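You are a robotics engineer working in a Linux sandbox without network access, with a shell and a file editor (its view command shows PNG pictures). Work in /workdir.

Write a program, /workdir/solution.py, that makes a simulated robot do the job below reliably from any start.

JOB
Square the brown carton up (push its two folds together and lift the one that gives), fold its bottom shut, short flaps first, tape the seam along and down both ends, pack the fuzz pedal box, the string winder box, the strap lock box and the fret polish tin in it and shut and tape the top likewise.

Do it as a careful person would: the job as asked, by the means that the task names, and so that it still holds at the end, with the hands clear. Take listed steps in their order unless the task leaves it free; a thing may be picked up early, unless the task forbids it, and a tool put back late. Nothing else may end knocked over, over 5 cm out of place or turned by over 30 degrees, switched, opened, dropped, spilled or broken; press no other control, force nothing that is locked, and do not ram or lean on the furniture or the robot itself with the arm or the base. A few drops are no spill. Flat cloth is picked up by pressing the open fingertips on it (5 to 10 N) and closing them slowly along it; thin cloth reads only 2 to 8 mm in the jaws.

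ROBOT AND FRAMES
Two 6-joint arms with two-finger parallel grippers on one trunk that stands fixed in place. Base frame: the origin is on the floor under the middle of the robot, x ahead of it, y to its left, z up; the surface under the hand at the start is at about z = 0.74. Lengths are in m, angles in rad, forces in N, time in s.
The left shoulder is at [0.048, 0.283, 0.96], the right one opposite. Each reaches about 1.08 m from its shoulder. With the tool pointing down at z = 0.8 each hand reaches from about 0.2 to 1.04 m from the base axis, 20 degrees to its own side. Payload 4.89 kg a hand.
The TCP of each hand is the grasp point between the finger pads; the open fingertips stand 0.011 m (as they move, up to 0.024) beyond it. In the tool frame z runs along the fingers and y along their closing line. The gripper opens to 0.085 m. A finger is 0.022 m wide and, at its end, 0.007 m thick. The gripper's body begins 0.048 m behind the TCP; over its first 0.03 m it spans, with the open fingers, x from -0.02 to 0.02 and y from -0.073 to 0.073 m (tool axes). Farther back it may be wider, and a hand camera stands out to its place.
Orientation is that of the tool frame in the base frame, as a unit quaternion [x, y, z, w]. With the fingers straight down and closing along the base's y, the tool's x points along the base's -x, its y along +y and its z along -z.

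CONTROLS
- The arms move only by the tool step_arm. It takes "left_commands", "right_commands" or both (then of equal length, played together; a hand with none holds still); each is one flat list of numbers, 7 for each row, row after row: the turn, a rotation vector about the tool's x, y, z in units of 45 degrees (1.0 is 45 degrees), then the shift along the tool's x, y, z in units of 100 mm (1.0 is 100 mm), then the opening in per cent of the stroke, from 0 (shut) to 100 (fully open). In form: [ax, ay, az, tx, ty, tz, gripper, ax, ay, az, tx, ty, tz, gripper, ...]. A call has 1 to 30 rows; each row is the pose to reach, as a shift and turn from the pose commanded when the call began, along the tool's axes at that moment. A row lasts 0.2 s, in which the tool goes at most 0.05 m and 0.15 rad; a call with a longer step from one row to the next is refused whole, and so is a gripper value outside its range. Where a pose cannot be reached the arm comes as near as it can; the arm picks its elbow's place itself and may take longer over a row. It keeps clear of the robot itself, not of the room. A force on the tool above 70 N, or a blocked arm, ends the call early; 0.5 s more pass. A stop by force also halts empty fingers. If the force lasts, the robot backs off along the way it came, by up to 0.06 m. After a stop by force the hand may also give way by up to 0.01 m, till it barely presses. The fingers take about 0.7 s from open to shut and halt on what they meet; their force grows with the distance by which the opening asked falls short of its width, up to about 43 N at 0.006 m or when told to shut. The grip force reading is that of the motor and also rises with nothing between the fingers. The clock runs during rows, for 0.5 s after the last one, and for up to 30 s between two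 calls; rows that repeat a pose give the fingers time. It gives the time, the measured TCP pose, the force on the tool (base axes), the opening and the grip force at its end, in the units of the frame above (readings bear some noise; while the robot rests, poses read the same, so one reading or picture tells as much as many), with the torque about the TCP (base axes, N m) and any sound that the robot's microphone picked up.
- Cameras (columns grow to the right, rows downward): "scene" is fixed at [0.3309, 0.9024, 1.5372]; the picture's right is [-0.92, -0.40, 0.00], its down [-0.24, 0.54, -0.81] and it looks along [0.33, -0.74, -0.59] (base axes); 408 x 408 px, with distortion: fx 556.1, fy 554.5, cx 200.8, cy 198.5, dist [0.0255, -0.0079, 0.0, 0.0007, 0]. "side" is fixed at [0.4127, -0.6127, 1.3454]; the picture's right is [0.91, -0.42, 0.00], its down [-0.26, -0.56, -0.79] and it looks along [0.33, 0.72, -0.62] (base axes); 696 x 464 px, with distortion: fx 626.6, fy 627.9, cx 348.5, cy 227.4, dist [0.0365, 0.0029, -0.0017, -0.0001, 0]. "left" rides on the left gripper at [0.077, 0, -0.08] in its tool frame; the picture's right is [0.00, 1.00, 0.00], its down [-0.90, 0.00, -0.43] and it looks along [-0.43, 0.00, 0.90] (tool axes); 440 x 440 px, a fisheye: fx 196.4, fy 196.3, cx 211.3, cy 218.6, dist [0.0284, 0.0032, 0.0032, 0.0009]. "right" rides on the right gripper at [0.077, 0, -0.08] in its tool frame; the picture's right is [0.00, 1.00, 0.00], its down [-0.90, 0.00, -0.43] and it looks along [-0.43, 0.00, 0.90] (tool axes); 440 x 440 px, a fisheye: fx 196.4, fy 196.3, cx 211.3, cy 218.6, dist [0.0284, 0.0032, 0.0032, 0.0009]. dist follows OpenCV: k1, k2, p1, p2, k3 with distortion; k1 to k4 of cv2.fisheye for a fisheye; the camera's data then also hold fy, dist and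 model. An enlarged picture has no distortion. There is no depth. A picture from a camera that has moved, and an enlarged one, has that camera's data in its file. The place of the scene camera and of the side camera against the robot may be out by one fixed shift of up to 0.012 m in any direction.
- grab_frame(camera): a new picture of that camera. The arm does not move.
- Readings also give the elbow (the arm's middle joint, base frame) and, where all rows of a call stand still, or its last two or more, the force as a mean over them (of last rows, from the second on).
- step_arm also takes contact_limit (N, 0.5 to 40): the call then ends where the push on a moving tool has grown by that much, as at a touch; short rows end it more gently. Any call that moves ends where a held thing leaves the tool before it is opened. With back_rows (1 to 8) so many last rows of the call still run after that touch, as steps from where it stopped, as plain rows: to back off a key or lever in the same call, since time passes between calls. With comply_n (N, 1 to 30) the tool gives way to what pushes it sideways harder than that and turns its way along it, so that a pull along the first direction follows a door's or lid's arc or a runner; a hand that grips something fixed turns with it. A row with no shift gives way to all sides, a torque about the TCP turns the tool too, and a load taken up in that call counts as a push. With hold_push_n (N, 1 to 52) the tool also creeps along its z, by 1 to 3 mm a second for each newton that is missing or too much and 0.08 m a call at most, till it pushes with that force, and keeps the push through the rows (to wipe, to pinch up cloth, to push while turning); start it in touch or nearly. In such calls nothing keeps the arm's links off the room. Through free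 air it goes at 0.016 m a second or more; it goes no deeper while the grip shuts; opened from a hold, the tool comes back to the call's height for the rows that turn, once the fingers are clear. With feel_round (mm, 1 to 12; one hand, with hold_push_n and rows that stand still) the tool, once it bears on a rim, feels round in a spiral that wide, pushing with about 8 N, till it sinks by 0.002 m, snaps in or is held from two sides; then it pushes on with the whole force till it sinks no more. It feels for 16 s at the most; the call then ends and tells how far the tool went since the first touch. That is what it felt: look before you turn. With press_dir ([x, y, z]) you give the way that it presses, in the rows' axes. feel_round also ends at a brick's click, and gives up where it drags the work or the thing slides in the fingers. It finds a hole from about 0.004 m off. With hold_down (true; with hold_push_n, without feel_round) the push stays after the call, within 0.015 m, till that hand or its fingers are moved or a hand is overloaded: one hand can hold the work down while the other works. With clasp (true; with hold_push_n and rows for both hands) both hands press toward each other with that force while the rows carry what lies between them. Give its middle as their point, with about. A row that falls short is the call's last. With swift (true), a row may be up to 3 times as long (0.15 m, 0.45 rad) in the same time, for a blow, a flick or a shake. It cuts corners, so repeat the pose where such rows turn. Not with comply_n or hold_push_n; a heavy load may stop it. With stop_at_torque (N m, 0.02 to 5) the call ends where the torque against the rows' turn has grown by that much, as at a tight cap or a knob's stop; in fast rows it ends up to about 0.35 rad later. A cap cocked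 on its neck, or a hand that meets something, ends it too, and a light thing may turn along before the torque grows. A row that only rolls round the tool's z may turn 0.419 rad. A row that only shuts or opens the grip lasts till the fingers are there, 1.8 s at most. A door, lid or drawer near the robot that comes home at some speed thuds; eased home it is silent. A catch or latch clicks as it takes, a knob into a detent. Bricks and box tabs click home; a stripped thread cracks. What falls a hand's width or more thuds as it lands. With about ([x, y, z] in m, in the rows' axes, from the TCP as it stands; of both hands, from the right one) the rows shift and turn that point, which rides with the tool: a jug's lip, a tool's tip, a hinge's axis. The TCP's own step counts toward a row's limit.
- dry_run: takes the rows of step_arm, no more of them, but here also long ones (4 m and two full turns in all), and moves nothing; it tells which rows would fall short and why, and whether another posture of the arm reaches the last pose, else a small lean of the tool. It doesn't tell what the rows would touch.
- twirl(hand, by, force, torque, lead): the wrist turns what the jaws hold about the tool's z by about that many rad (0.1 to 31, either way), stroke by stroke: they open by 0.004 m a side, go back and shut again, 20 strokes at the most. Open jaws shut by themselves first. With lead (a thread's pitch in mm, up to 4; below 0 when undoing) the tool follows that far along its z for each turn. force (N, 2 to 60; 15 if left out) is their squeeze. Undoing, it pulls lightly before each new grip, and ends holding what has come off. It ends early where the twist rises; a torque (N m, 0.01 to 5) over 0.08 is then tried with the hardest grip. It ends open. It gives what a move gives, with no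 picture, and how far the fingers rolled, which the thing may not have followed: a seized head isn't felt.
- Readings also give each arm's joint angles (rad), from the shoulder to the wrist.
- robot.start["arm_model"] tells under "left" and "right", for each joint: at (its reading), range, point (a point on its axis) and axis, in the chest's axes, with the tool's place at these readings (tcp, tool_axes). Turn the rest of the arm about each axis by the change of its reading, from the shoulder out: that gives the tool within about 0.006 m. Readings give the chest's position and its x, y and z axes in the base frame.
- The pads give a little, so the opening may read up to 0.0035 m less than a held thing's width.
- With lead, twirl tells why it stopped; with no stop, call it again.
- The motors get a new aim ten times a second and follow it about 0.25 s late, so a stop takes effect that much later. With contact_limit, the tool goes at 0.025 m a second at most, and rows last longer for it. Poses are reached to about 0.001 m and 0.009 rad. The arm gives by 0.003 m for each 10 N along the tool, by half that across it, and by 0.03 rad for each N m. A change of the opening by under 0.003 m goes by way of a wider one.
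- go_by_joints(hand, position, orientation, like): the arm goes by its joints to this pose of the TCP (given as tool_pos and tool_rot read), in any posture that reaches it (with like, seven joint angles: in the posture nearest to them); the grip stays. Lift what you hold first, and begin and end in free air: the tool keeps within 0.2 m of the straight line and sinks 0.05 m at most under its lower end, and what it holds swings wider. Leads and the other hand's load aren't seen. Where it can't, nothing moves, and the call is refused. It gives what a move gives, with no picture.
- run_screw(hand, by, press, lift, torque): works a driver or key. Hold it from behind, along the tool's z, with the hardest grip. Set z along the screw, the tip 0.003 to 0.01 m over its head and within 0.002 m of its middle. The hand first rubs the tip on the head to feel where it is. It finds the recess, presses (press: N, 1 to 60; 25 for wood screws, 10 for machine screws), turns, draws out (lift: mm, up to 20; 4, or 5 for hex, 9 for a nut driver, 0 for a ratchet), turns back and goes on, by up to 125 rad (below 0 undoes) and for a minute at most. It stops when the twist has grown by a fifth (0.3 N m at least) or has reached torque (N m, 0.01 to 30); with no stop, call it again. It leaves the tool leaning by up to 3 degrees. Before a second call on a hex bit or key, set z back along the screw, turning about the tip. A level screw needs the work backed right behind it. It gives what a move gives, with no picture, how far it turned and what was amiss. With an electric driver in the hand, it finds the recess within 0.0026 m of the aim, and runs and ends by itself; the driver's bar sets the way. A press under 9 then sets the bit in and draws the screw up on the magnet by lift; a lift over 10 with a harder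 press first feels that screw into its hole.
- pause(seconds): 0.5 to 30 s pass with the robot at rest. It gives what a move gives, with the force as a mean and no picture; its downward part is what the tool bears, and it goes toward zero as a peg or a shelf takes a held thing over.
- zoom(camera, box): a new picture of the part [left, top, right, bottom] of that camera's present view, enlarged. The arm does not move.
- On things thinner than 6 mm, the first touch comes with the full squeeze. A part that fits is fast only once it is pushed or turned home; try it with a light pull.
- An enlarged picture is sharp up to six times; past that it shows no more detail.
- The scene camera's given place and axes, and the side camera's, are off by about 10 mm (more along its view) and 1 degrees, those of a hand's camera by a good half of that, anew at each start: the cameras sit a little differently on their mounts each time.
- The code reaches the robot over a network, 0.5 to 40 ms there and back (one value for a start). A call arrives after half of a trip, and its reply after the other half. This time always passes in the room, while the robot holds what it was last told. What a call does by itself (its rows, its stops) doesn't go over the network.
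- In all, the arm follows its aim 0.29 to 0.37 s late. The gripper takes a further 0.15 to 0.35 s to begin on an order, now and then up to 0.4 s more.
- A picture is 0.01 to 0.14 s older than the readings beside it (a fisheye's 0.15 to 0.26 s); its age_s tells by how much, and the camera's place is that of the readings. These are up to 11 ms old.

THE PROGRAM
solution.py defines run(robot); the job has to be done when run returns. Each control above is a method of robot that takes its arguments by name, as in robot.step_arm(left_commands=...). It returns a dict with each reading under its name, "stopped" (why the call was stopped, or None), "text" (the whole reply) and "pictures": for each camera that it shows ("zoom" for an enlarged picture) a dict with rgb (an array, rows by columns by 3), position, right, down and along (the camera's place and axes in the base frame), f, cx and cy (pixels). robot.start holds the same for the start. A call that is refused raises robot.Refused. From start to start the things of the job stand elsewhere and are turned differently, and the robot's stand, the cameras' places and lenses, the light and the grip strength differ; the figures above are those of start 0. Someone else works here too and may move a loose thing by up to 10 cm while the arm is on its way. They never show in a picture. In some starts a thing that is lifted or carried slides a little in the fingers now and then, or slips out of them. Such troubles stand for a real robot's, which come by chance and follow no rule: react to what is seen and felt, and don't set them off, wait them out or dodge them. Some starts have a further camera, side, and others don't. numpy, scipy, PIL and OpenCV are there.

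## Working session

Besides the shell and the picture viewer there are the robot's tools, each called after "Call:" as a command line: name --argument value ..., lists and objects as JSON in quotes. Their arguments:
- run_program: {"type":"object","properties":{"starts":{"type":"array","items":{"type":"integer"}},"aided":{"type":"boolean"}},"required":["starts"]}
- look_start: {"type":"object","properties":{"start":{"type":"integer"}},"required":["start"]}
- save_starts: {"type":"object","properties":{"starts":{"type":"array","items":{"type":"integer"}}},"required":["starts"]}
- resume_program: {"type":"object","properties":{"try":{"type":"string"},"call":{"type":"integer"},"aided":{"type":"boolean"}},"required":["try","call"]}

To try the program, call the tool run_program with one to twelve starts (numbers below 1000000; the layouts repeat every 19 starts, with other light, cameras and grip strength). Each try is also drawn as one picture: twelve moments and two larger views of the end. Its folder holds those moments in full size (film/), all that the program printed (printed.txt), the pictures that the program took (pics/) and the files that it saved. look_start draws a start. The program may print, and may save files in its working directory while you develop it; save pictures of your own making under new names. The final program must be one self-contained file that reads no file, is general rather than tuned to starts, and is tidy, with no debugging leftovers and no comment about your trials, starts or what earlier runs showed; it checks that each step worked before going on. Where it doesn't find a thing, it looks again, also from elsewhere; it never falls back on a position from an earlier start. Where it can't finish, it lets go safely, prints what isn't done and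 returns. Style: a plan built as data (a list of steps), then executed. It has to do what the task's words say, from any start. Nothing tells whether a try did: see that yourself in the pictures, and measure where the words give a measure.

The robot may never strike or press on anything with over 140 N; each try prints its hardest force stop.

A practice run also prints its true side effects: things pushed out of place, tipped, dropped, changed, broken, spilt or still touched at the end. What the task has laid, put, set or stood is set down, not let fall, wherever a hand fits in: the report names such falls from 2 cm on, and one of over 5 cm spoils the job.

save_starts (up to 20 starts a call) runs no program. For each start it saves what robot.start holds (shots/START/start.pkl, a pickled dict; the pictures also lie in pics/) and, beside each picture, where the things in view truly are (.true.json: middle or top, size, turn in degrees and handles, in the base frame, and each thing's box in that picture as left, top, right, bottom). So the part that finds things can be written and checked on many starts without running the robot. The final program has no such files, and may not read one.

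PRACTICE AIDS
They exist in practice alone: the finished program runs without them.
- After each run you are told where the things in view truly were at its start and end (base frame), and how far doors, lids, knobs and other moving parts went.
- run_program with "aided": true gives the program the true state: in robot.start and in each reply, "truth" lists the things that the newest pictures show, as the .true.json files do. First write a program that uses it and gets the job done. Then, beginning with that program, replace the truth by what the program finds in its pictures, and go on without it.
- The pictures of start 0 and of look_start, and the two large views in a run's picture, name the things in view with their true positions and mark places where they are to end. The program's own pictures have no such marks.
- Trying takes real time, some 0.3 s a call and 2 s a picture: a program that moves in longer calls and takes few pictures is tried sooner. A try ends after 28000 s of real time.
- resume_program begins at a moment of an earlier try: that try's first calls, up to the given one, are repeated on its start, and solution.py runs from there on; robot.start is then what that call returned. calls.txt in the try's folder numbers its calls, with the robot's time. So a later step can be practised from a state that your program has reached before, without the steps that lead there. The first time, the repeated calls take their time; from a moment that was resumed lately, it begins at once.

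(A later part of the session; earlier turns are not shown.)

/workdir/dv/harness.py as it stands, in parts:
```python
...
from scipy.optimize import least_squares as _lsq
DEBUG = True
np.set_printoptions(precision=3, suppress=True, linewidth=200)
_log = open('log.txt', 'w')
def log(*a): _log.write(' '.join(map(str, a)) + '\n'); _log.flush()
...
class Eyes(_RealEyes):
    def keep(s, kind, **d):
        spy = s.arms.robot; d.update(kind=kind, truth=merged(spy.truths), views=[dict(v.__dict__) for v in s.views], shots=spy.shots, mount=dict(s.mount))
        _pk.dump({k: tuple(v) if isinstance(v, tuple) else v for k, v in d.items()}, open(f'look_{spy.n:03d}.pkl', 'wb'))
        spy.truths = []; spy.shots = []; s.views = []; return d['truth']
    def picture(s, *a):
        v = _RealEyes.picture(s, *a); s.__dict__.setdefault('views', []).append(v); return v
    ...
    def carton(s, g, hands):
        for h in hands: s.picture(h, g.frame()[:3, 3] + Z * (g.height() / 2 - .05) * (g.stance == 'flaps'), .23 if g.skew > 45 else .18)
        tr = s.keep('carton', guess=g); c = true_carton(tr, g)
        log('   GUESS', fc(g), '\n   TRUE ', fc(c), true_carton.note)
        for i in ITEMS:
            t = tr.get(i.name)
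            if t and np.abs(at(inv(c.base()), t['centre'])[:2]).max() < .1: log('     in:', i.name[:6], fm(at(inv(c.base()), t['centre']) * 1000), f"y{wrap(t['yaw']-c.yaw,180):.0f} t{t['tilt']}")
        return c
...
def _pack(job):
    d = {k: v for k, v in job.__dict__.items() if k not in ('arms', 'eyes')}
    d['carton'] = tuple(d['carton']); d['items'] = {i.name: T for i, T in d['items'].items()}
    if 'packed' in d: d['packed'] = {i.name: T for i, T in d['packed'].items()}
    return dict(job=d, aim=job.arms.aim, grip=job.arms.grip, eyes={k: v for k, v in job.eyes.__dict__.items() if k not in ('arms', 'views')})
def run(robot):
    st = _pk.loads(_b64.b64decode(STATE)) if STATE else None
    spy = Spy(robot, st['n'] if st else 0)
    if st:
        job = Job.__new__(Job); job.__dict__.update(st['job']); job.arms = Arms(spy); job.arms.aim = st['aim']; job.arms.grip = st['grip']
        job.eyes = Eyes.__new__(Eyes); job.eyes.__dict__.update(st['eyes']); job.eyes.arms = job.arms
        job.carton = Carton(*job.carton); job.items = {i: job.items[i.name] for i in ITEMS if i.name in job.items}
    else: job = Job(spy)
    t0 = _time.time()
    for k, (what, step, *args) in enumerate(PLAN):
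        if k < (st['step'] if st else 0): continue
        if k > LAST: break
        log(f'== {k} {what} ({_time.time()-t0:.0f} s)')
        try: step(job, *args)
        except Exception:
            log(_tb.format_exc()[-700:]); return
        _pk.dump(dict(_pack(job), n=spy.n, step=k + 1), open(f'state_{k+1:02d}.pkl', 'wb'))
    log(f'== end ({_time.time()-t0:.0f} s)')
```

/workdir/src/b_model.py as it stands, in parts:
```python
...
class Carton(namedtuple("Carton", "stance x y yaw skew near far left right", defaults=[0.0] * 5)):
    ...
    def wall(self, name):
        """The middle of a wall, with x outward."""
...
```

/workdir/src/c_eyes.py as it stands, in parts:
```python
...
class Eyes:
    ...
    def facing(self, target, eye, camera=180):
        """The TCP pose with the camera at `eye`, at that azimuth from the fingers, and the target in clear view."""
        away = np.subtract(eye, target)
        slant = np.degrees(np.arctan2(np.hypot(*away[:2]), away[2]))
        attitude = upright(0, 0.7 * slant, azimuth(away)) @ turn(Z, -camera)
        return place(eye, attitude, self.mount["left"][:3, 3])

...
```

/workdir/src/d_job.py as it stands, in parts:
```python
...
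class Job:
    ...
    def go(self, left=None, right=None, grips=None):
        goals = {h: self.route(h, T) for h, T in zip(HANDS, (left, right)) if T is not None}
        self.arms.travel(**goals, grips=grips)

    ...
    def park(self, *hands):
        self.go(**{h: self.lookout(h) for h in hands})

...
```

View /workdir/runs/045_start0/film.png

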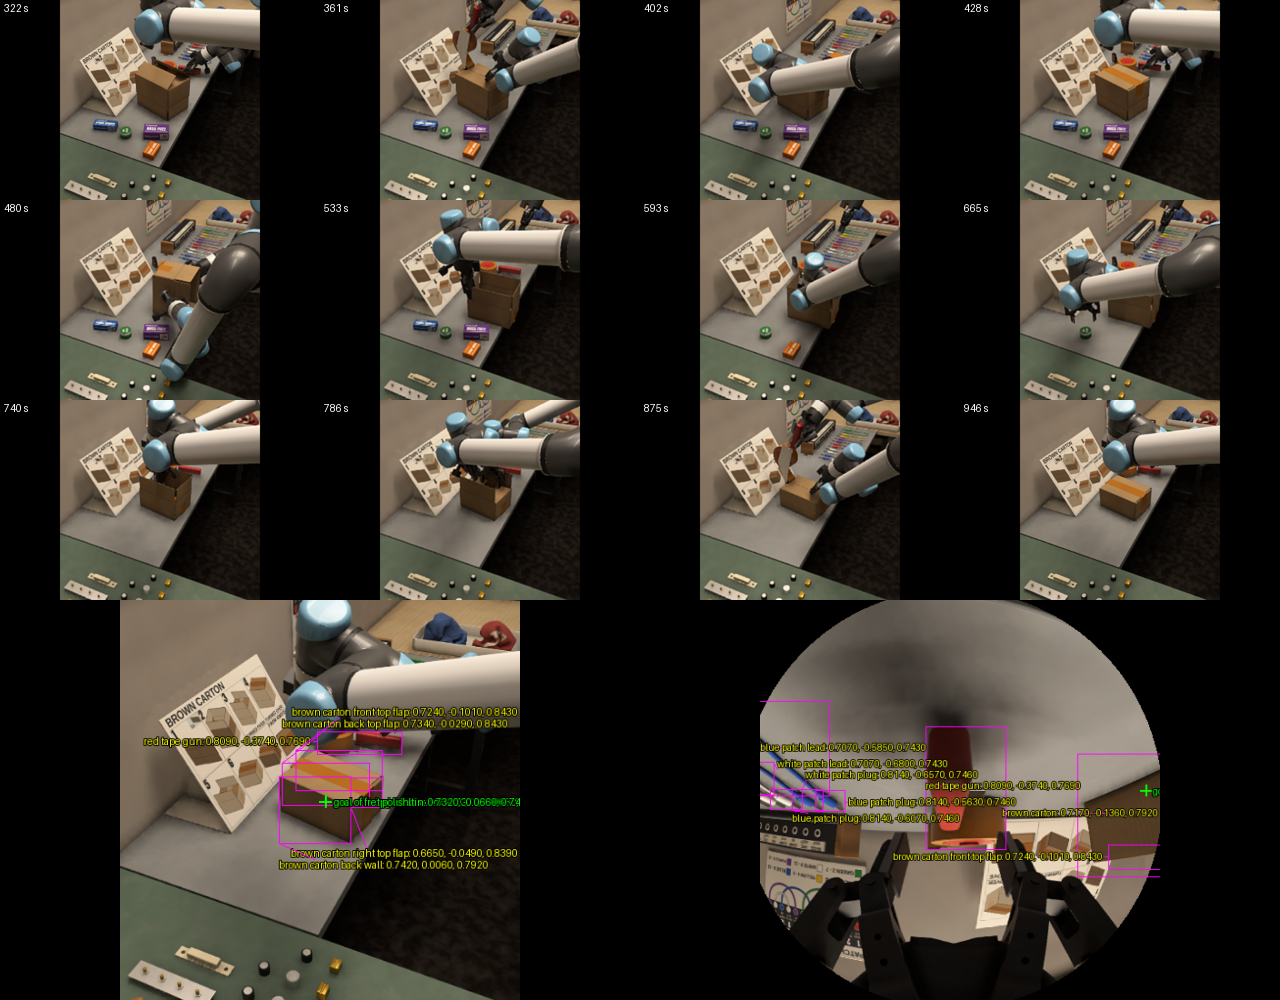

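```bash
cd /workdir; ls runs/045_start0/pics/*.png | xargs -n1 basename | tr '\n' ' '; python3 mont.py v/a.png 4 330 $(ls runs/045_start0/pics/*zoom.png | head -2) $(ls runs/044_start0/pics/*zoom.png | tail -6); cat mont.py; ls runs/044_start0/pics/*.png | xargs -n1 basename | tr '\n' ' '
```

```text
218_zoom.png 227_zoom.png 228_zoom.png 231_zoom.png 246_zoom.png 248_zoom.png 260_zoom.png 262_zoom.png 276_zoom.png 278_zoom.png 294_zoom.png 302_zoom.png 303_zoom.png 311_zoom.png 312_zoom.png 319_zoom.png 320_zoom.png 336_zoom.png 337_zoom.png 339_zoom.png 350_zoom.png import sys,cv2,numpy as np
out=sys.argv[1]; cols=int(sys.argv[2]); h=int(sys.argv[3]); fs=sys.argv[4:]
ims=[]
for f in fs:
    im=cv2.imread(f)
    if im is None: continue
    s=h/im.shape[0]; im=cv2.resize(im,None,fx=s,fy=s,interpolation=cv2.INTER_AREA if s<1 else cv2.INTER_CUBIC)
    cv2.putText(im,'/'.join(f.split('/')[-3:]).replace('/pics','')[-40:],(3,14),0,0.45,(0,255,255),1)
    ims.append(im)
w=max(i.shape[1] for i in ims); h=max(i.shape[0] for i in ims)
rows=(len(ims)+cols-1)//cols
M=np.zeros((rows*h,cols*w,3),np.uint8)
for k,i in enumerate(ims): M[k//cols*h:k//cols*h+i.shape[0],k%cols*w:k%cols*w+i.shape[1]]=i
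cv2.imwrite(out,M)
160_zoom.png 204_zoom.png 205_zoom.png 216_zoom.png 217_zoom.png 226_zoom.png 227_zoom.png 229_zoom.png 244_zoom.png 246_zoom.png 258_zoom.png 260_zoom.png 274_zoom.png 276_zoom.png 288_zoom.png 
```

View /workdir/v/a.png

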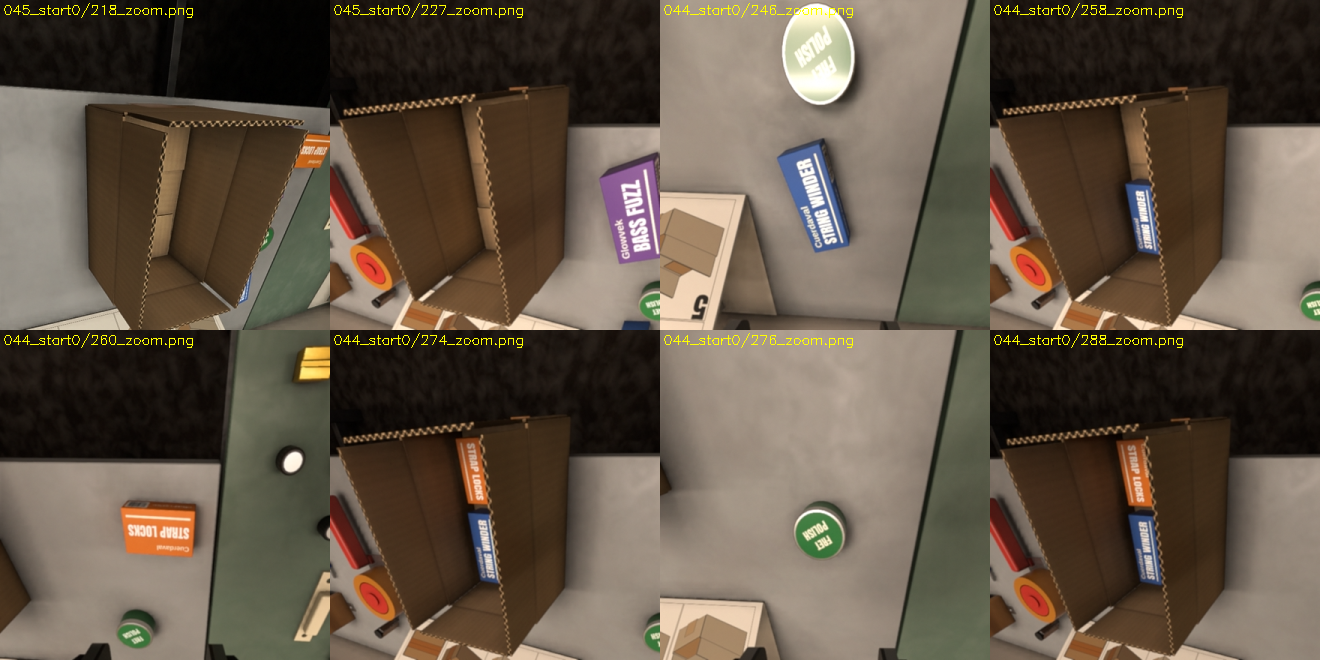

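```bash
cd /workdir; python3 - <<'E'
p='dv/harness.py'; s=open(p).read()
s=s.replace("""        _pk.dump(dict(_pack(job), n=spy.n""","""        if k in PEEK:
            t = job.carton.wall('near')[:3, 3]
            job.go(right=job.eyes.facing(t, t + [-0.2, -0.06, 0.17])); job.eyes.picture('right', t, 0.14); job.eyes.keep('peek', guess=job.carton); job.park('right')
        _pk.dump(dict(_pack(job), n=spy.n""")
s=s.replace("DEBUG = True\n","DEBUG = True\nPEEK = (12, 14, 26)\n")
open(p,'w').write(s)
E
./mk
```

```text
(no output)
```

Call:
run_program --starts '[13,14,17,7,15,4,8,2]' --aided true

```text
start 13: the program ran to its end; ended at 264 s after 89 calls; force stops 0; side effects: gear carton left bottom is still touched; gear carton right bottom is still touched; picture: runs/046_start13/film.png
truly, at the start (base frame, m): brown carton middle [0.809, -0.157, 0.742], turned -81.0 degrees; fuzz pedal box middle [0.832, 0.07, 0.761], turned 17.0 degrees; brown carton inside top [0.765, -0.164, 0.813], turned -81.0 degrees; string winder box middle [0.984, 0.09, 0.755], turned 150.0 degrees; strap lock box middle [0.761, 0.194, 0.753], turned -20.0 degrees; fret polish tin middle [0.879, 0.17, 0.755], turned -38.0 degrees; bass knob middle [0.696, 0.255, 0.749], turned -90.0 degrees; bridge saddle middle [0.64, 0.255, 0.749], turned -90.0 degrees; bridge thumb nut middle [0.696, 0.31, 0.75], turned -90.0 degrees; bridge saddle middle [0.64, 0.31, 0.749], turned -90.0 degrees; bass knob middle [0.752, 0.31, 0.749], turned -90.0 degrees; bridge thumb nut middle [0.696, 0.365, 0.75], turned -90.0 degrees; bridge saddle middle [0.64, 0.365, 0.749], turned -90.0 degrees; bass knob middle [0.752, 0.365, 0.749], turned -90.0 degrees; bridge thumb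 nut middle [0.696, 0.42, 0.75], turned -90.0 degrees; bridge saddle middle [0.64, 0.42, 0.749], turned -90.0 degrees
truly, at the end (base frame, m): brown carton middle [0.819, -0.227, 0.861], turned -18.0 degrees; fuzz pedal box middle [0.832, 0.07, 0.761], turned 17.0 degrees; brown carton inside top [0.841, -0.159, 0.906], turned -18.0 degrees; string winder box middle [0.984, 0.09, 0.755], turned 150.0 degrees; strap lock box middle [0.761, 0.194, 0.753], turned -20.0 degrees; fret polish tin middle [0.879, 0.17, 0.755], turned -38.0 degrees; brown carton front bottom flap middle [0.819, -0.227, 0.948], turned to 0.2 degrees (shut 90.0, open 0.0); brown carton left bottom flap middle [0.781, -0.141, 0.907], turned to 91.9 degrees (shut 90.0, open 0.0); brown carton right bottom flap middle [0.908, -0.179, 0.907], turned to 92.3 degrees (shut 90.0, open 0.0); brown carton back bottom flap middle [0.87, -0.092, 0.948], turned to -1.4 degrees (shut 90.0, open 0.0); brown carton right wall middle [0.941, -0.192, 0.861], turned to 87.3 degrees (shut 90.0, open 0.0); brown carton left wall middle [0.748, -0.128, 0.861], turned to 87.3 degrees (shut 90.0, open 0.0); brown carton back wall middle [0.87, -0.093, 0.861], turned to 92.7 degrees (shut 90.0, open 0.0); brown carton front top flap middle [0.819, -0.227, 0.775], turned to 0.4 degrees (shut 90.0, open 0.0); brown carton right top flap middle [0.941, -0.192, 0.779], turned to 0.0 degrees (shut 90.0, open 0.0); brown carton left top flap middle [0.748, -0.128, 0.779], turned to -0.0 degrees (shut 90.0, open 0.0)
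truly, parts that move: brown carton back bottom flap turns from 90 (shut) to 0 (open) degrees: 0 at the start, -1.5 to 0 on the way, -1.4 at the end; brown carton right bottom flap turns from 90 (shut) to 0 (open) degrees: -0 at the start, -0.1 to 113 on the way, 92.3 at the end; brown carton front bottom flap turns from 90 (shut) to 0 (open) degrees: 0 at the start, 0 to 0.3 on the way, 0.2 at the end; brown carton back wall turns from 90 (shut) to 0 (open) degrees: 178 at the start, 46.9 to 178 on the way, 92.7 at the end; brown carton left bottom flap turns from 90 (shut) to 0 (open) degrees: 0 at the start, 0 to 113.6 on the way, 91.9 at the end; brown carton left wall turns from 90 (shut) to 0 (open) degrees: 2 at the start, 2 to 133.1 on the way, 87.3 at the end; brown carton right wall turns from 90 (shut) to 0 (open) degrees: 2 at the start, 2 to 133.1 on the way, 87.3 at the end; brown carton left top flap turns from 90 (shut) to 0 (open) degrees: 0 at the start, 0 to 0 on the way, -0 at the end

start 14: the program ran to its end; ended at 158 s after 53 calls; force stops 0; side effects: bb saddle tipped; bb saddle was pushed out of place; gear carton back is still touched; picture: runs/046_start14/film.png
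truly, at the start (base frame, m): brown carton middle [0.848, -0.121, 0.742], turned -103.0 degrees; fuzz pedal box middle [0.797, 0.113, 0.761], turned 174.0 degrees; brown carton inside top [0.804, -0.111, 0.813], turned -103.0 degrees; string winder box middle [1.003, 0.124, 0.755], turned -149.0 degrees; strap lock box middle [0.796, 0.23, 0.753], turned -90.0 degrees; fret polish tin middle [0.888, 0.208, 0.755], turned -77.0 degrees; brown carton back bottom flap middle [0.732, -0.238, 0.751], turned to 0.0 degrees (shut 90.0, open 0.0); brown carton right bottom flap middle [0.729, -0.268, 0.744], turned to -0.0 degrees (shut 90.0, open 0.0); bridge saddle middle [0.64, 0.305, 0.749], turned -90.0 degrees; brown carton back wall middle [0.816, -0.258, 0.751], turned to 178.0 degrees (shut 90.0, open 0.0); bridge saddle middle [0.64, 0.36, 0.749], turned -90.0 degrees; brown carton right wall middle [0.809, -0.287, 0.744], turned to 2.0 degrees (shut 90.0, open 0.0); bridge saddle middle [0.64, 0.415, 0.749], turned -90.0 degrees; bass knob middle [0.696, 0.305, 0.749], turned -90.0 degrees; bridge thumb nut middle [0.696, 0.36, 0.75], turned -90.0 degrees; brown carton front bottom flap middle [0.764, -0.102, 0.742], turned to 0.0 degrees (shut 90.0, open 0.0)
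truly, at the end (base frame, m): brown carton middle [0.785, -0.052, 0.746], turned -94.0 degrees; fuzz pedal box middle [0.797, 0.113, 0.761], turned 174.0 degrees; brown carton inside top [0.74, -0.053, 0.818], turned -94.0 degrees; string winder box middle [1.003, 0.124, 0.755], turned -149.0 degrees; strap lock box middle [0.796, 0.23, 0.753], turned -90.0 degrees; fret polish tin middle [0.888, 0.208, 0.755], turned -77.0 degrees; brown carton left wall middle [0.787, -0.02, 0.77], turned to 15.0 degrees (shut 90.0, open 0.0); brown carton left bottom flap middle [0.705, -0.015, 0.77], turned to 0.0 degrees (shut 90.0, open 0.0); brown carton right wall middle [0.775, -0.221, 0.757], turned to 15.0 degrees (shut 90.0, open 0.0); brown carton left top flap middle [0.869, -0.025, 0.77], turned to 0.0 degrees (shut 90.0, open 0.0); brown carton front bottom flap middle [0.699, -0.047, 0.746], turned to 0.1 degrees (shut 90.0, open 0.0); brown carton back wall middle [0.777, -0.189, 0.78], turned to 165.0 degrees (shut 90.0, open 0.0); brown carton right bottom flap middle [0.692, -0.215, 0.757], turned to -0.0 degrees (shut 90.0, open 0.0); brown carton front top flap middle [0.871, -0.057, 0.746], turned to 0.0 degrees (shut 90.0, open 0.0); brown carton right top flap middle [0.857, -0.226, 0.757], turned to -0.0 degrees (shut 90.0, open 0.0); brown carton back bottom flap middle [0.69, -0.183, 0.78], turned to 0.0 degrees (shut 90.0, open 0.0)
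truly, parts that move: brown carton back bottom flap turns from 90 (shut) to 0 (open) degrees: 0 at the start, 0 to 0 on the way, 0 at the end; brown carton right bottom flap turns from 90 (shut) to 0 (open) degrees: -0 at the start, -0 to -0 on the way, -0 at the end; brown carton back wall turns from 90 (shut) to 0 (open) degrees: 178 at the start, 92.3 to 178 on the way, 165 at the end; brown carton right wall turns from 90 (shut) to 0 (open) degrees: 2 at the start, 2 to 87.7 on the way, 15 at the end; brown carton front bottom flap turns from 90 (shut) to 0 (open) degrees: 0 at the start, 0 to 0.1 on the way, 0.1 at the end; brown carton left wall turns from 90 (shut) to 0 (open) degrees: 2 at the start, 2 to 87.7 on the way, 15 at the end; brown carton left bottom flap turns from 90 (shut) to 0 (open) degrees: 0 at the start, 0 to 0 on the way, 0 at the end; brown carton right top flap turns from 90 (shut) to 0 (open) degrees: -0 at the start, -0 to -0 on the way, -0 at the end

start 17: the program ran to its end; ended at 256 s after 88 calls; force stops 0; side effects: gear carton left bottom is still touched; gear carton right bottom is still touched; picture: runs/046_start17/film.png
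truly, at the start (base frame, m): brown carton middle [0.739, -0.225, 0.742], turned -78.0 degrees; fuzz pedal box middle [0.72, -0.042, 0.761], turned -2.0 degrees; brown carton inside top [0.695, -0.234, 0.813], turned -78.0 degrees; string winder box middle [0.906, -0.007, 0.755], turned 18.0 degrees; strap lock box middle [0.702, 0.081, 0.753], turned 113.0 degrees; fret polish tin middle [0.799, 0.04, 0.755], turned -32.0 degrees; bridge saddle middle [0.59, 0.155, 0.749], turned -90.0 degrees; bridge saddle middle [0.59, 0.21, 0.749], turned -90.0 degrees; bass knob middle [0.646, 0.155, 0.749], turned -90.0 degrees; bridge thumb nut middle [0.646, 0.21, 0.75], turned -90.0 degrees; bridge saddle middle [0.59, 0.265, 0.749], turned -90.0 degrees; brown carton back bottom flap middle [0.684, -0.38, 0.751], turned to 0.0 degrees (shut 90.0, open 0.0); bridge thumb nut middle [0.646, 0.265, 0.75], turned -90.0 degrees; bass knob middle [0.702, 0.21, 0.749], turned -90.0 degrees; brown carton right bottom flap middle [0.694, -0.408, 0.744], turned to -0.0 degrees (shut 90.0, open 0.0); bridge saddle middle [0.59, 0.32, 0.749], turned -90.0 degrees
truly, at the end (base frame, m): brown carton middle [0.759, -0.329, 0.861], turned -18.0 degrees; fuzz pedal box middle [0.72, -0.042, 0.761], turned -2.0 degrees; brown carton inside top [0.78, -0.26, 0.906], turned -18.0 degrees; string winder box middle [0.906, -0.007, 0.755], turned 18.0 degrees; strap lock box middle [0.702, 0.081, 0.753], turned 113.0 degrees; fret polish tin middle [0.799, 0.04, 0.755], turned -32.0 degrees; brown carton front bottom flap middle [0.759, -0.329, 0.948], turned to 0.2 degrees (shut 90.0, open 0.0); brown carton left bottom flap middle [0.72, -0.243, 0.907], turned to 92.0 degrees (shut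 90.0, open 0.0); brown carton right bottom flap middle [0.847, -0.28, 0.907], turned to 92.0 degrees (shut 90.0, open 0.0); brown carton back bottom flap middle [0.808, -0.193, 0.948], turned to -1.4 degrees (shut 90.0, open 0.0); brown carton left wall middle [0.686, -0.23, 0.861], turned to 87.3 degrees (shut 90.0, open 0.0); brown carton right wall middle [0.88, -0.292, 0.861], turned to 87.3 degrees (shut 90.0, open 0.0); brown carton back wall middle [0.808, -0.194, 0.861], turned to 92.7 degrees (shut 90.0, open 0.0); brown carton front top flap middle [0.759, -0.328, 0.775], turned to 0.7 degrees (shut 90.0, open 0.0); brown carton left top flap middle [0.686, -0.23, 0.779], turned to 0.0 degrees (shut 90.0, open 0.0); brown carton right top flap middle [0.88, -0.292, 0.779], turned to -0.0 degrees (shut 90.0, open 0.0)
truly, parts that move: brown carton back bottom flap turns from 90 (shut) to 0 (open) degrees: 0 at the start, -1.4 to 0 on the way, -1.4 at the end; brown carton right bottom flap turns from 90 (shut) to 0 (open) degrees: -0 at the start, -0 to 113.7 on the way, 92 at the end; brown carton front bottom flap turns from 90 (shut) to 0 (open) degrees: 0 at the start, -0.2 to 0.2 on the way, 0.2 at the end; brown carton left bottom flap turns from 90 (shut) to 0 (open) degrees: 0 at the start, 0 to 114.9 on the way, 92 at the end; brown carton back wall turns from 90 (shut) to 0 (open) degrees: 178 at the start, 45 to 178 on the way, 92.7 at the end; brown carton left wall turns from 90 (shut) to 0 (open) degrees: 2 at the start, 2 to 135 on the way, 87.3 at the end; brown carton right wall turns from 90 (shut) to 0 (open) degrees: 2 at the start, 2 to 135 on the way, 87.3 at the end; brown carton right top flap turns from 90 (shut) to 0 (open) degrees: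 -0 at the start, -0 to -0 on the way, -0 at the end

start 7: the program ran to its end; ended at 954 s after 324 calls; force stops 0; side effects: none; picture: runs/046_start7/film.png
truly, at the start (base frame, m): brown carton middle [0.698, -0.035, 0.742], turned -105.0 degrees; fuzz pedal box middle [0.632, 0.159, 0.761], turned -98.0 degrees; brown carton inside top [0.655, -0.023, 0.813], turned -105.0 degrees; string winder box middle [0.868, 0.226, 0.755], turned -4.0 degrees; strap lock box middle [0.717, 0.165, 0.753], turned 72.0 degrees; fret polish tin middle [0.759, 0.255, 0.755], turned -179.0 degrees; brown carton back bottom flap middle [0.578, -0.147, 0.751], turned to 0.0 degrees (shut 90.0, open 0.0); brown carton right bottom flap middle [0.574, -0.177, 0.744], turned to -0.0 degrees (shut 90.0, open 0.0); brown carton back wall middle [0.662, -0.17, 0.751], turned to 178.0 degrees (shut 90.0, open 0.0); brown carton right wall middle [0.654, -0.199, 0.744], turned to 2.0 degrees (shut 90.0, open 0.0); brown carton front bottom flap middle [0.615, -0.012, 0.742], turned to 0.0 degrees (shut 90.0, open 0.0); brown carton left bottom flap middle [0.627, 0.016, 0.748], turned to 0.0 degrees (shut 90.0, open 0.0); brown carton left wall middle [0.706, -0.006, 0.748], turned to 2.0 degrees (shut 90.0, open 0.0); bridge saddle middle [0.49, 0.355, 0.749], turned -90.0 degrees; bass knob middle [0.546, 0.355, 0.749], turned -90.0 degrees; brown carton back top flap middle [0.745, -0.193, 0.751], turned to 0.0 degrees (shut 90.0, open 0.0)
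truly, at the end (base frame, m): brown carton middle [0.665, -0.139, 0.792], turned 168.0 degrees; fuzz pedal box middle [0.723, -0.036, 0.768], turned -13.0 degrees; brown carton inside top [0.68, -0.068, 0.748], turned 168.0 degrees; string winder box middle [0.71, -0.111, 0.762], turned -13.0 degrees; strap lock box middle [0.613, -0.101, 0.76], turned -14.0 degrees; fret polish tin middle [0.638, -0.029, 0.762], turned -12.0 degrees; brown carton front top flap middle [0.673, -0.104, 0.843], turned to 90.2 degrees (shut 90.0, open 0.0); brown carton back top flap middle [0.682, -0.032, 0.843], turned to 90.3 degrees (shut 90.0, open 0.0); brown carton right top flap middle [0.613, -0.053, 0.839], turned to 90.0 degrees (shut 90.0, open 0.0); brown carton left top flap middle [0.742, -0.083, 0.839], turned to 90.0 degrees (shut 90.0, open 0.0); brown carton back wall middle [0.689, 0.003, 0.792], turned to 92.5 degrees (shut 90.0, open 0.0); brown carton right wall middle [0.578, -0.047, 0.792], turned to 87.5 degrees (shut 90.0, open 0.0); brown carton left wall middle [0.777, -0.089, 0.792], turned to 87.5 degrees (shut 90.0, open 0.0); brown carton front bottom flap middle [0.673, -0.104, 0.742], turned to 90.0 degrees (shut 90.0, open 0.0); brown carton back bottom flap middle [0.682, -0.032, 0.742], turned to 90.0 degrees (shut 90.0, open 0.0); brown carton left bottom flap middle [0.742, -0.083, 0.745], turned to 89.7 degrees (shut 90.0, open 0.0)
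truly, parts that move: brown carton back bottom flap turns from 90 (shut) to 0 (open) degrees: 0 at the start, -1.4 to 90.3 on the way, 90 at the end; brown carton right bottom flap turns from 90 (shut) to 0 (open) degrees: -0 at the start, -0 to 114.1 on the way, 89.7 at the end; brown carton back wall turns from 90 (shut) to 0 (open) degrees: 178 at the start, 46.1 to 178 on the way, 92.5 at the end; brown carton right wall turns from 90 (shut) to 0 (open) degrees: 2 at the start, 2 to 133.9 on the way, 87.5 at the end; brown carton front bottom flap turns from 90 (shut) to 0 (open) degrees: 0 at the start, 0 to 90.3 on the way, 90 at the end; brown carton left bottom flap turns from 90 (shut) to 0 (open) degrees: 0 at the start, 0 to 113.5 on the way, 89.7 at the end; brown carton left wall turns from 90 (shut) to 0 (open) degrees: 2 at the start, 2 to 133.9 on the way, 87.5 at the end; brown carton back top flap turns from 90 (shut) to 0 (open) degrees: 0 at the start, -1.5 to 90.4 on the way, 90.3 at the end

start 15: the program ran to its end; ended at 913 s after 309 calls; force stops 0; side effects: gear carton back top is still touched; carton gun is still touched; picture: runs/046_start15/film.png
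truly, at the start (base frame, m): brown carton middle [0.713, -0.18, 0.742], turned -90.0 degrees; fuzz pedal box middle [0.65, -0.01, 0.761], turned 0.0 degrees; brown carton inside top [0.668, -0.18, 0.813], turned -90.0 degrees; string winder box middle [0.861, 0.007, 0.755], turned -16.0 degrees; strap lock box middle [0.65, 0.058, 0.753], turned -174.0 degrees; fret polish tin middle [0.764, 0.097, 0.755], turned -132.0 degrees; brown carton back bottom flap middle [0.627, -0.32, 0.751], turned to 0.0 degrees (shut 90.0, open 0.0); brown carton right bottom flap middle [0.631, -0.35, 0.744], turned to -0.0 degrees (shut 90.0, open 0.0); bass knob middle [0.546, 0.205, 0.749], turned -90.0 degrees; bass knob middle [0.602, 0.26, 0.749], turned -90.0 degrees; brown carton back wall middle [0.713, -0.32, 0.751], turned to 178.0 degrees (shut 90.0, open 0.0); brown carton right wall middle [0.713, -0.35, 0.744], turned to 2.0 degrees (shut 90.0, open 0.0); bridge saddle middle [0.49, 0.205, 0.749], turned -90.0 degrees; bridge thumb nut middle [0.546, 0.26, 0.75], turned -90.0 degrees; bridge saddle middle [0.49, 0.26, 0.749], turned -90.0 degrees; bass knob middle [0.602, 0.315, 0.749], turned -90.0 degrees
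truly, at the end (base frame, m): brown carton middle [0.666, -0.287, 0.792], turned 168.0 degrees; fuzz pedal box middle [0.726, -0.183, 0.768], turned -12.0 degrees; brown carton inside top [0.681, -0.217, 0.748], turned 168.0 degrees; string winder box middle [0.71, -0.263, 0.762], turned -13.0 degrees; strap lock box middle [0.617, -0.243, 0.76], turned -12.0 degrees; fret polish tin middle [0.641, -0.174, 0.762], turned -12.0 degrees; brown carton back top flap middle [0.683, -0.18, 0.843], turned to 90.3 degrees (shut 90.0, open 0.0); brown carton back wall middle [0.69, -0.145, 0.792], turned to 92.5 degrees (shut 90.0, open 0.0); red tape gun middle [0.488, -0.176, 0.968], turned -11.0 degrees; brown carton right top flap middle [0.614, -0.201, 0.839], turned to 90.0 degrees (shut 90.0, open 0.0); brown carton left top flap middle [0.743, -0.231, 0.839], turned to 90.0 degrees (shut 90.0, open 0.0); brown carton front top flap middle [0.674, -0.252, 0.843], turned to 90.3 degrees (shut 90.0, open 0.0); brown carton back bottom flap middle [0.683, -0.18, 0.742], turned to 90.0 degrees (shut 90.0, open 0.0); brown carton right wall middle [0.578, -0.196, 0.792], turned to 87.5 degrees (shut 90.0, open 0.0); brown carton left wall middle [0.778, -0.237, 0.792], turned to 87.5 degrees (shut 90.0, open 0.0); brown carton left bottom flap middle [0.743, -0.231, 0.745], turned to 89.7 degrees (shut 90.0, open 0.0)
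truly, parts that move: brown carton back bottom flap turns from 90 (shut) to 0 (open) degrees: 0 at the start, -1.4 to 90.3 on the way, 90 at the end; brown carton right bottom flap turns from 90 (shut) to 0 (open) degrees: -0 at the start, -0.1 to 114.4 on the way, 89.7 at the end; brown carton back wall turns from 90 (shut) to 0 (open) degrees: 178 at the start, 45.9 to 178 on the way, 92.5 at the end; brown carton right wall turns from 90 (shut) to 0 (open) degrees: 2 at the start, 2 to 134.1 on the way, 87.5 at the end; brown carton back top flap turns from 90 (shut) to 0 (open) degrees: 0 at the start, -0.2 to 90.4 on the way, 90.3 at the end; brown carton front bottom flap turns from 90 (shut) to 0 (open) degrees: 0 at the start, 0 to 90.3 on the way, 90 at the end; brown carton left wall turns from 90 (shut) to 0 (open) degrees: 2 at the start, 2 to 134.1 on the way, 87.5 at the end; brown carton right top flap turns from 90 (shut) to 0 (open) degrees: -0 at the start, -0 to 118 on the way, 90 at the end

start 4: the program ran to its end; ended at 159 s after 53 calls; force stops 0; side effects: gear carton back is still touched; picture: runs/046_start4/film.png
truly, at the start (base frame, m): brown carton middle [0.679, -0.085, 0.742], turned -76.0 degrees; fuzz pedal box middle [0.652, 0.091, 0.761], turned 162.0 degrees; brown carton inside top [0.636, -0.095, 0.813], turned -76.0 degrees; string winder box middle [0.819, 0.131, 0.755], turned -101.0 degrees; strap lock box middle [0.59, 0.22, 0.753], turned -123.0 degrees; fret polish tin middle [0.705, 0.182, 0.755], turned 10.0 degrees; thumb rest middle [0.71, 0.385, 0.749], turned 0.0 degrees; bass knob middle [0.602, 0.36, 0.749], turned -90.0 degrees; bass knob middle [0.546, 0.305, 0.749], turned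 -90.0 degrees; bridge thumb nut middle [0.546, 0.36, 0.75], turned -90.0 degrees; bass knob middle [0.602, 0.415, 0.749], turned -90.0 degrees; brown carton back bottom flap middle [0.628, -0.241, 0.751], turned to 0.0 degrees (shut 90.0, open 0.0); control plate middle [0.73, 0.452, 0.752], turned 0.0 degrees; brown carton right bottom flap middle [0.639, -0.269, 0.744], turned to -0.0 degrees (shut 90.0, open 0.0); bridge saddle middle [0.49, 0.305, 0.749], turned -90.0 degrees; brown carton front bottom flap middle [0.595, -0.105, 0.742], turned to 0.0 degrees (shut 90.0, open 0.0)
truly, at the end (base frame, m): brown carton middle [0.624, -0.046, 0.752], turned -91.0 degrees; fuzz pedal box middle [0.652, 0.091, 0.761], turned 163.0 degrees; brown carton inside top [0.579, -0.053, 0.823], turned -91.0 degrees; string winder box middle [0.819, 0.131, 0.755], turned -101.0 degrees; strap lock box middle [0.59, 0.22, 0.753], turned -123.0 degrees; fret polish tin middle [0.705, 0.182, 0.755], turned 10.0 degrees; brown carton left wall middle [0.625, -0.016, 0.777], turned to 15.4 degrees (shut 90.0, open 0.0); brown carton right wall middle [0.62, -0.216, 0.754], turned to 15.4 degrees (shut 90.0, open 0.0); brown carton left bottom flap middle [0.542, -0.014, 0.777], turned to 0.0 degrees (shut 90.0, open 0.0); brown carton back wall middle [0.621, -0.185, 0.779], turned to 164.6 degrees (shut 90.0, open 0.0); brown carton left top flap middle [0.707, -0.018, 0.777], turned to 0.0 degrees (shut 90.0, open 0.0); brown carton right bottom flap middle [0.538, -0.214, 0.753], turned to -0.0 degrees (shut 90.0, open 0.0); brown carton front bottom flap middle [0.538, -0.045, 0.752], turned to 0.1 degrees (shut 90.0, open 0.0); brown carton right top flap middle [0.703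, -0.217, 0.753], turned to -0.0 degrees (shut 90.0, open 0.0); brown carton back bottom flap middle [0.535, -0.183, 0.779], turned to 0.0 degrees (shut 90.0, open 0.0); brown carton front top flap middle [0.71, -0.048, 0.752], turned to 0.0 degrees (shut 90.0, open 0.0)
truly, parts that move: brown carton back bottom flap turns from 90 (shut) to 0 (open) degrees: 0 at the start, 0 to 0 on the way, 0 at the end; brown carton right bottom flap turns from 90 (shut) to 0 (open) degrees: -0 at the start, -0 to -0 on the way, -0 at the end; brown carton front bottom flap turns from 90 (shut) to 0 (open) degrees: 0 at the start, 0 to 0.1 on the way, 0.1 at the end; brown carton back wall turns from 90 (shut) to 0 (open) degrees: 178 at the start, 92.4 to 178 on the way, 164.6 at the end; brown carton right wall turns from 90 (shut) to 0 (open) degrees: 2 at the start, 2 to 87.6 on the way, 15.4 at the end; brown carton right top flap turns from 90 (shut) to 0 (open) degrees: -0 at the start, -0 to -0 on the way, -0 at the end; brown carton back top flap turns from 90 (shut) to 0 (open) degrees: 0 at the start, 0 to 0 on the way, 0 at the end; brown carton left wall turns from 90 (shut) to 0 (open) degrees: 2 at the start, 2 to 87.6 on the way, 15.4 at the end

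start 8: the program ran to its end; ended at 2 s after 3 calls; force stops 0; side effects: none; picture: runs/046_start8/film.png
truly, at the start (base frame, m): fuzz pedal box middle [0.66, -0.024, 0.761], turned -156.0 degrees; brown carton inside top [0.719, -0.202, 0.813], turned -99.0 degrees; string winder box middle [0.801, 0.067, 0.755], turned -163.0 degrees; strap lock box middle [0.703, 0.12, 0.753], turned -81.0 degrees; fret polish tin middle [0.914, 0.081, 0.755], turned 33.0 degrees; bridge saddle middle [0.54, 0.205, 0.749], turned -90.0 degrees; bridge saddle middle [0.54, 0.26, 0.749], turned -90.0 degrees; bass knob middle [0.596, 0.205, 0.749], turned -90.0 degrees; bridge thumb nut middle [0.596, 0.26, 0.75], turned -90.0 degrees; bridge saddle middle [0.54, 0.315, 0.749], turned -90.0 degrees; brown carton back bottom flap middle [0.656, -0.333, 0.751], turned to 0.0 degrees (shut 90.0, open 0.0); bridge thumb nut middle [0.596, 0.315, 0.75], turned -90.0 degrees; brown carton right bottom flap middle [0.655, -0.364, 0.744], turned to -0.0 degrees (shut 90.0, open 0.0); bass knob middle [0.652, 0.26, 0.749], turned -90.0 degrees; brown carton back wall middle [0.741, -0.347, 0.751], turned to 178.0 degrees (shut 90.0, open 0.0); brown carton right wall middle [0.737, -0.377, 0.744], turned to 2.0 degrees (shut 90.0, open 0.0)
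truly, at the end (base frame, m): fuzz pedal box middle [0.66, -0.024, 0.761], turned -156.0 degrees; brown carton inside top [0.719, -0.202, 0.813], turned -99.0 degrees; string winder box middle [0.801, 0.067, 0.755], turned -163.0 degrees; strap lock box middle [0.703, 0.12, 0.753], turned -81.0 degrees; fret polish tin middle [0.914, 0.081, 0.755], turned 33.0 degrees; brown carton back bottom flap middle [0.656, -0.333, 0.751], turned to 0.0 degrees (shut 90.0, open 0.0); bass knob middle [0.596, 0.205, 0.749], turned -90.0 degrees; brown carton right bottom flap middle [0.655, -0.364, 0.744], turned to -0.0 degrees (shut 90.0, open 0.0); brown carton back wall middle [0.741, -0.347, 0.751], turned to 178.0 degrees (shut 90.0, open 0.0); bass knob middle [0.652, 0.26, 0.749], turned -90.0 degrees; bridge thumb nut middle [0.596, 0.26, 0.75], turned -90.0 degrees; bridge saddle middle [0.54, 0.205, 0.749], turned -90.0 degrees; brown carton right wall middle [0.737, -0.377, 0.744], turned to 2.0 degrees (shut 90.0, open 0.0); brown carton front bottom flap middle [0.678, -0.195, 0.742], turned to 0.0 degrees (shut 90.0, open 0.0); bridge saddle middle [0.54, 0.26, 0.749], turned -90.0 degrees; bass knob middle [0.652, 0.315, 0.749], turned -90.0 degrees
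truly, parts that move: brown carton back bottom flap turns from 90 (shut) to 0 (open) degrees: 0 at the start, 0 to 0 on the way, 0 at the end; brown carton right bottom flap turns from 90 (shut) to 0 (open) degrees: -0 at the start, -0 to -0 on the way, -0 at the end; brown carton back wall turns from 90 (shut) to 0 (open) degrees: 178 at the start, 178 to 178 on the way, 178 at the end; brown carton right wall turns from 90 (shut) to 0 (open) degrees: 2 at the start, 2 to 2 on the way, 2 at the end; brown carton front bottom flap turns from 90 (shut) to 0 (open) degrees: 0 at the start, 0 to 0 on the way, 0 at the end

start 2: the program ran to its end; ended at 2 s after 3 calls; force stops 0; side effects: none; picture: runs/046_start2/film.png
truly, at the start (base frame, m): fuzz pedal box middle [0.881, 0.141, 0.761], turned 153.0 degrees; brown carton inside top [0.712, -0.162, 0.813], turned -85.0 degrees; string winder box middle [0.838, 0.02, 0.755], turned -78.0 degrees; strap lock box middle [0.697, 0.025, 0.753], turned -117.0 degrees; fret polish tin middle [0.957, 0.039, 0.755], turned 63.0 degrees; brown carton back bottom flap middle [0.682, -0.305, 0.751], turned to 0.0 degrees (shut 90.0, open 0.0); brown carton right bottom flap middle [0.689, -0.334, 0.744], turned to -0.0 degrees (shut 90.0, open 0.0); brown carton back wall middle [0.768, -0.297, 0.751], turned to 178.0 degrees (shut 90.0, open 0.0); brown carton right wall middle [0.771, -0.327, 0.744], turned to 2.0 degrees (shut 90.0, open 0.0); brown carton front bottom flap middle [0.67, -0.165, 0.742], turned to 0.0 degrees (shut 90.0, open 0.0); bass knob middle [0.596, 0.205, 0.749], turned -90.0 degrees; bridge saddle middle [0.54, 0.205, 0.749], turned -90.0 degrees; brown carton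 left bottom flap middle [0.671, -0.135, 0.748], turned to 0.0 degrees (shut 90.0, open 0.0); bridge thumb nut middle [0.596, 0.26, 0.75], turned -90.0 degrees; brown carton back top flap middle [0.854, -0.29, 0.751], turned to 0.0 degrees (shut 90.0, open 0.0); bridge saddle middle [0.54, 0.26, 0.749], turned -90.0 degrees
truly, at the end (base frame, m): fuzz pedal box middle [0.881, 0.141, 0.761], turned 153.0 degrees; brown carton inside top [0.712, -0.162, 0.813], turned -85.0 degrees; string winder box middle [0.838, 0.02, 0.755], turned -78.0 degrees; strap lock box middle [0.697, 0.025, 0.753], turned -117.0 degrees; fret polish tin middle [0.957, 0.039, 0.755], turned 63.0 degrees; brown carton back bottom flap middle [0.682, -0.305, 0.751], turned to 0.0 degrees (shut 90.0, open 0.0); bass knob middle [0.596, 0.205, 0.749], turned -90.0 degrees; brown carton right bottom flap middle [0.689, -0.334, 0.744], turned to -0.0 degrees (shut 90.0, open 0.0); bass knob middle [0.652, 0.26, 0.749], turned -90.0 degrees; bridge thumb nut middle [0.596, 0.26, 0.75], turned -90.0 degrees; bridge saddle middle [0.54, 0.205, 0.749], turned -90.0 degrees; brown carton back wall middle [0.768, -0.297, 0.751], turned to 178.0 degrees (shut 90.0, open 0.0); brown carton right wall middle [0.771, -0.327, 0.744], turned to 2.0 degrees (shut 90.0, open 0.0); bridge saddle middle [0.54, 0.26, 0.749], turned -90.0 degrees; bass knob middle [0.652, 0.315, 0.749], turned -90.0 degrees; bridge thumb nut middle [0.596, 0.315, 0.75], turned -90.0 degrees
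truly, parts that move: brown carton back bottom flap turns from 90 (shut) to 0 (open) degrees: 0 at the start, 0 to 0 on the way, 0 at the end; brown carton right bottom flap turns from 90 (shut) to 0 (open) degrees: -0 at the start, -0 to -0 on the way, -0 at the end; brown carton back wall turns from 90 (shut) to 0 (open) degrees: 178 at the start, 178 to 178 on the way, 178 at the end; brown carton right wall turns from 90 (shut) to 0 (open) degrees: 2 at the start, 2 to 2 on the way, 2 at the end; brown carton front bottom flap turns from 90 (shut) to 0 (open) degrees: 0 at the start, 0 to 0 on the way, 0 at the end; brown carton left bottom flap turns from 90 (shut) to 0 (open) degrees: 0 at the start, 0 to 0 on the way, 0 at the end; brown carton back top flap turns from 90 (shut) to 0 (open) degrees: 0 at the start, 0 to 0 on the way, 0 at the end
```

```bash
cd /workdir; for s in 13 17 14 4 15 8; do echo "--- $s"; tail -${N:-16} runs/046_start$s/log.txt | cut -c1-190; done
```

```text
--- 13
[89] ride:187 l(837,-41,1032) F(1.0,-1.0,0.2) g0
    >> left hand out of reach, approached as far as the arm can: row 27 (row 27: joint 3 at its end (1 is at the shoulder); short by 0.015 m and 0.0 rad)
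^^^^^^^^^^^^^^^^^^^^^^^^^^^^^^^^^^^^^^^^^^^^^^^^^^^^^^^^^^
  File "solution.py", line 626, in ride
    self.go(**{hand: backed(way[0], 0.02)}, grips={hand: 0})
    ~~~~~~~^^^^^^^^^^^^^^^^^^^^^^^^^^^^^^^^^^^^^^^^^^^^^^^^^
  File "solution.py", line 466, in go
    self.arms.travel(**goals, grips=grips)
    ~~~~~~~~~~~~~~~~^^^^^^^^^^^^^^^^^^^^^^
  File "solution.py", line 251, in travel
    self.must(**ways, grips=grips, speed=0.2, rate=0.7, rest=2)
    ~~~~~~~~~^^^^^^^^^^^^^^^^^^^^^^^^^^^^^^^^^^^^^^^^^^^^^^^^^^
  File "solution.py", line 242, in must
    raise Trouble("a move was cut short: %s" % (self.reply["stopped"] or "out of reach"))
<run_path>.Trouble: a move was cut short: out of reach

--- 17
[88] ride:187 l(795,-150,1026) F(0.1,1.2,-0.5) g0
    >> left hand out of reach, approached as far as the arm can: row 28 (row 28: joint 3 at its end (1 is at the shoulder); short by 0.011 m and 0.0 rad)
^^^^^^^^^^^^^^^^^^^^^^^^^^^^^^^^^^^^^^^^^^^^^^^^^^^^^^^^^^
  File "solution.py", line 626, in ride
    self.go(**{hand: backed(way[0], 0.02)}, grips={hand: 0})
    ~~~~~~~^^^^^^^^^^^^^^^^^^^^^^^^^^^^^^^^^^^^^^^^^^^^^^^^^
  File "solution.py", line 466, in go
    self.arms.travel(**goals, grips=grips)
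    ~~~~~~~~~~~~~~~~^^^^^^^^^^^^^^^^^^^^^^
  File "solution.py", line 251, in travel
    self.must(**ways, grips=grips, speed=0.2, rate=0.7, rest=2)
    ~~~~~~~~~^^^^^^^^^^^^^^^^^^^^^^^^^^^^^^^^^^^^^^^^^^^^^^^^^^
  File "solution.py", line 242, in must
    raise Trouble("a move was cut short: %s" % (self.reply["stopped"] or "out of reach"))
<run_path>.Trouble: a move was cut short: out of reach

--- 14
[53] quarte:136 l(775,-7,820) F(0.1,0.3,4.1) g51 r(763,-296,816) F(-0.8,-0.2,1.6) g50
    >> the left forearm leant on something, up to 55 N
    >> hardest press of base, trunk or arm so far: 47 N
    >> stopped in row 8 (left hand): the arm was blocked (forearm on something outside); the commanded pose is now the measured one
arter_turn(LENGTH / 2 + CARD, [0, 0, 0.02], (x, self.lane, 0))
    ~~~~~~~~~~~~~~~~~^^^^^^^^^^^^^^^^^^^^^^^^^^^^^^^^^^^^^^^^^^^^^^^^^^^^
  File "solution.py", line 575, in quarter_turn
    arms.travel(**wide)
    ~~~~~~~~~~~^^^^^^^^
  File "solution.py", line 251, in travel
    self.must(**ways, grips=grips, speed=0.2, rate=0.7, rest=2)
    ~~~~~~~~~^^^^^^^^^^^^^^^^^^^^^^^^^^^^^^^^^^^^^^^^^^^^^^^^^^
  File "solution.py", line 242, in must
    raise Trouble("a move was cut short: %s" % (self.reply["stopped"] or "out of reach"))
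<run_path>.Trouble: a move was cut short: stopped in row 8 (left hand): the arm was blocked (forearm on something outside); the commanded pose is now the measured one

--- 4
    >> the left forearm leant on something, up to 69 N
    >> hardest press of base, trunk or arm so far: 69 N
[53] quarte:137 l(615,10,826) F(-0.2,0.3,-0.3) g51 r(614,-278,812) F(-0.2,-0.3,0.0) g51
    >> the left forearm leant on something, up to 75 N
    >> hardest press of base, trunk or arm so far: 72 N
    >> stopped in row 2 (left hand): the arm was blocked (forearm on something outside); the commanded pose is now the measured one
585, in stand_up
    self.quarter_turn(LENGTH / 2 + CARD, [0, 0, 0.02], (x, self.lane, 0))
    ~~~~~~~~~~~~~~~~~^^^^^^^^^^^^^^^^^^^^^^^^^^^^^^^^^^^^^^^^^^^^^^^^^^^^
  File "solution.py", line 576, in quarter_turn
    arms.must(**{h: grip @ clasp(h, half, lean[h], 0.005) for h in HANDS}, speed=0.03, rest=3)
    ~~~~~~~~~^^^^^^^^^^^^^^^^^^^^^^^^^^^^^^^^^^^^^^^^^^^^^^^^^^^^^^^^^^^^^^^^^^^^^^^^^^^^^^^^^
  File "solution.py", line 242, in must
    raise Trouble("a move was cut short: %s" % (self.reply["stopped"] or "out of reach"))
<run_path>.Trouble: a move was cut short: stopped in row 2 (left hand): the arm was blocked (forearm on something outside); the commanded pose is now the measured one

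--- 15
[308] roll:242 r(525,-186,1053) F(0.3,-0.1,5.1) g22
    >> heard: rip, rip
   roller (-91.0,-0.8,11.4)
[309] tape:286 r(430,-166,996) F(0.9,0.3,-4.0) g22
    >> right hand out of reach, approached as far as the arm can: row 21 (row 21: the arm would meet the robot's body; short by 0.003 m and 0.017 rad)
ry: step(job, *args)
         ~~~~^^^^^^^^^^^^
  File "solution.py", line 725, in tape
    arms.must(right=[gun(-wall - 0.003, 0, 90, 30, 5), gun(-wall - 0.003, 0, 135, 38, 2), gun(-wall - 0.003, -0.002, 180, 48, 0),
    ~~~~~~~~~^^^^^^^^^^^^^^^^^^^^^^^^^^^^^^^^^^^^^^^^^^^^^^^^^^^^^^^^^^^^^^^^^^^^^^^^^^^^^^^^^^^^^^^^^^^^^^^^^^^^^^^^^^^^^^^^^^^^
                     gun(-wall - 0.002, -0.009, 180, 56, 0)], speed=0.03, rate=0.2)
                     ^^^^^^^^^^^^^^^^^^^^^^^^^^^^^^^^^^^^^^^^^^^^^^^^^^^^^^^^^^^^^^
  File "solution.py", line 242, in must
    raise Trouble("a move was cut short: %s" % (self.reply["stopped"] or "out of reach"))
<run_path>.Trouble: a move was cut short: out of reach

--- 8
== 0 look the bench over (0 s)
[1] survey:47 l(646,159,1147) F(0.4,0.0,0.6) g85 r(646,-319,1145) F(-0.1,0.3,0.6) g85
Traceback (most recent call last):
  File "solution.py", line 938, in run
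    try: step(job, *args)
         ~~~~^^^^^^^^^^^^
  File "solution.py", line 488, in survey
    self.edge, self.carton, self.gun, self.items = self.eyes.bench()
                                                   ~~~~~~~~~~~~~~~^^
  File "solution.py", line 901, in bench
    t = tr['brown carton']; c = Carton('side', *t['centre'][:2], t['yaw'] + 90, 88)
        ~~^^^^^^^^^^^^^^^^
KeyError: 'brown carton'
```

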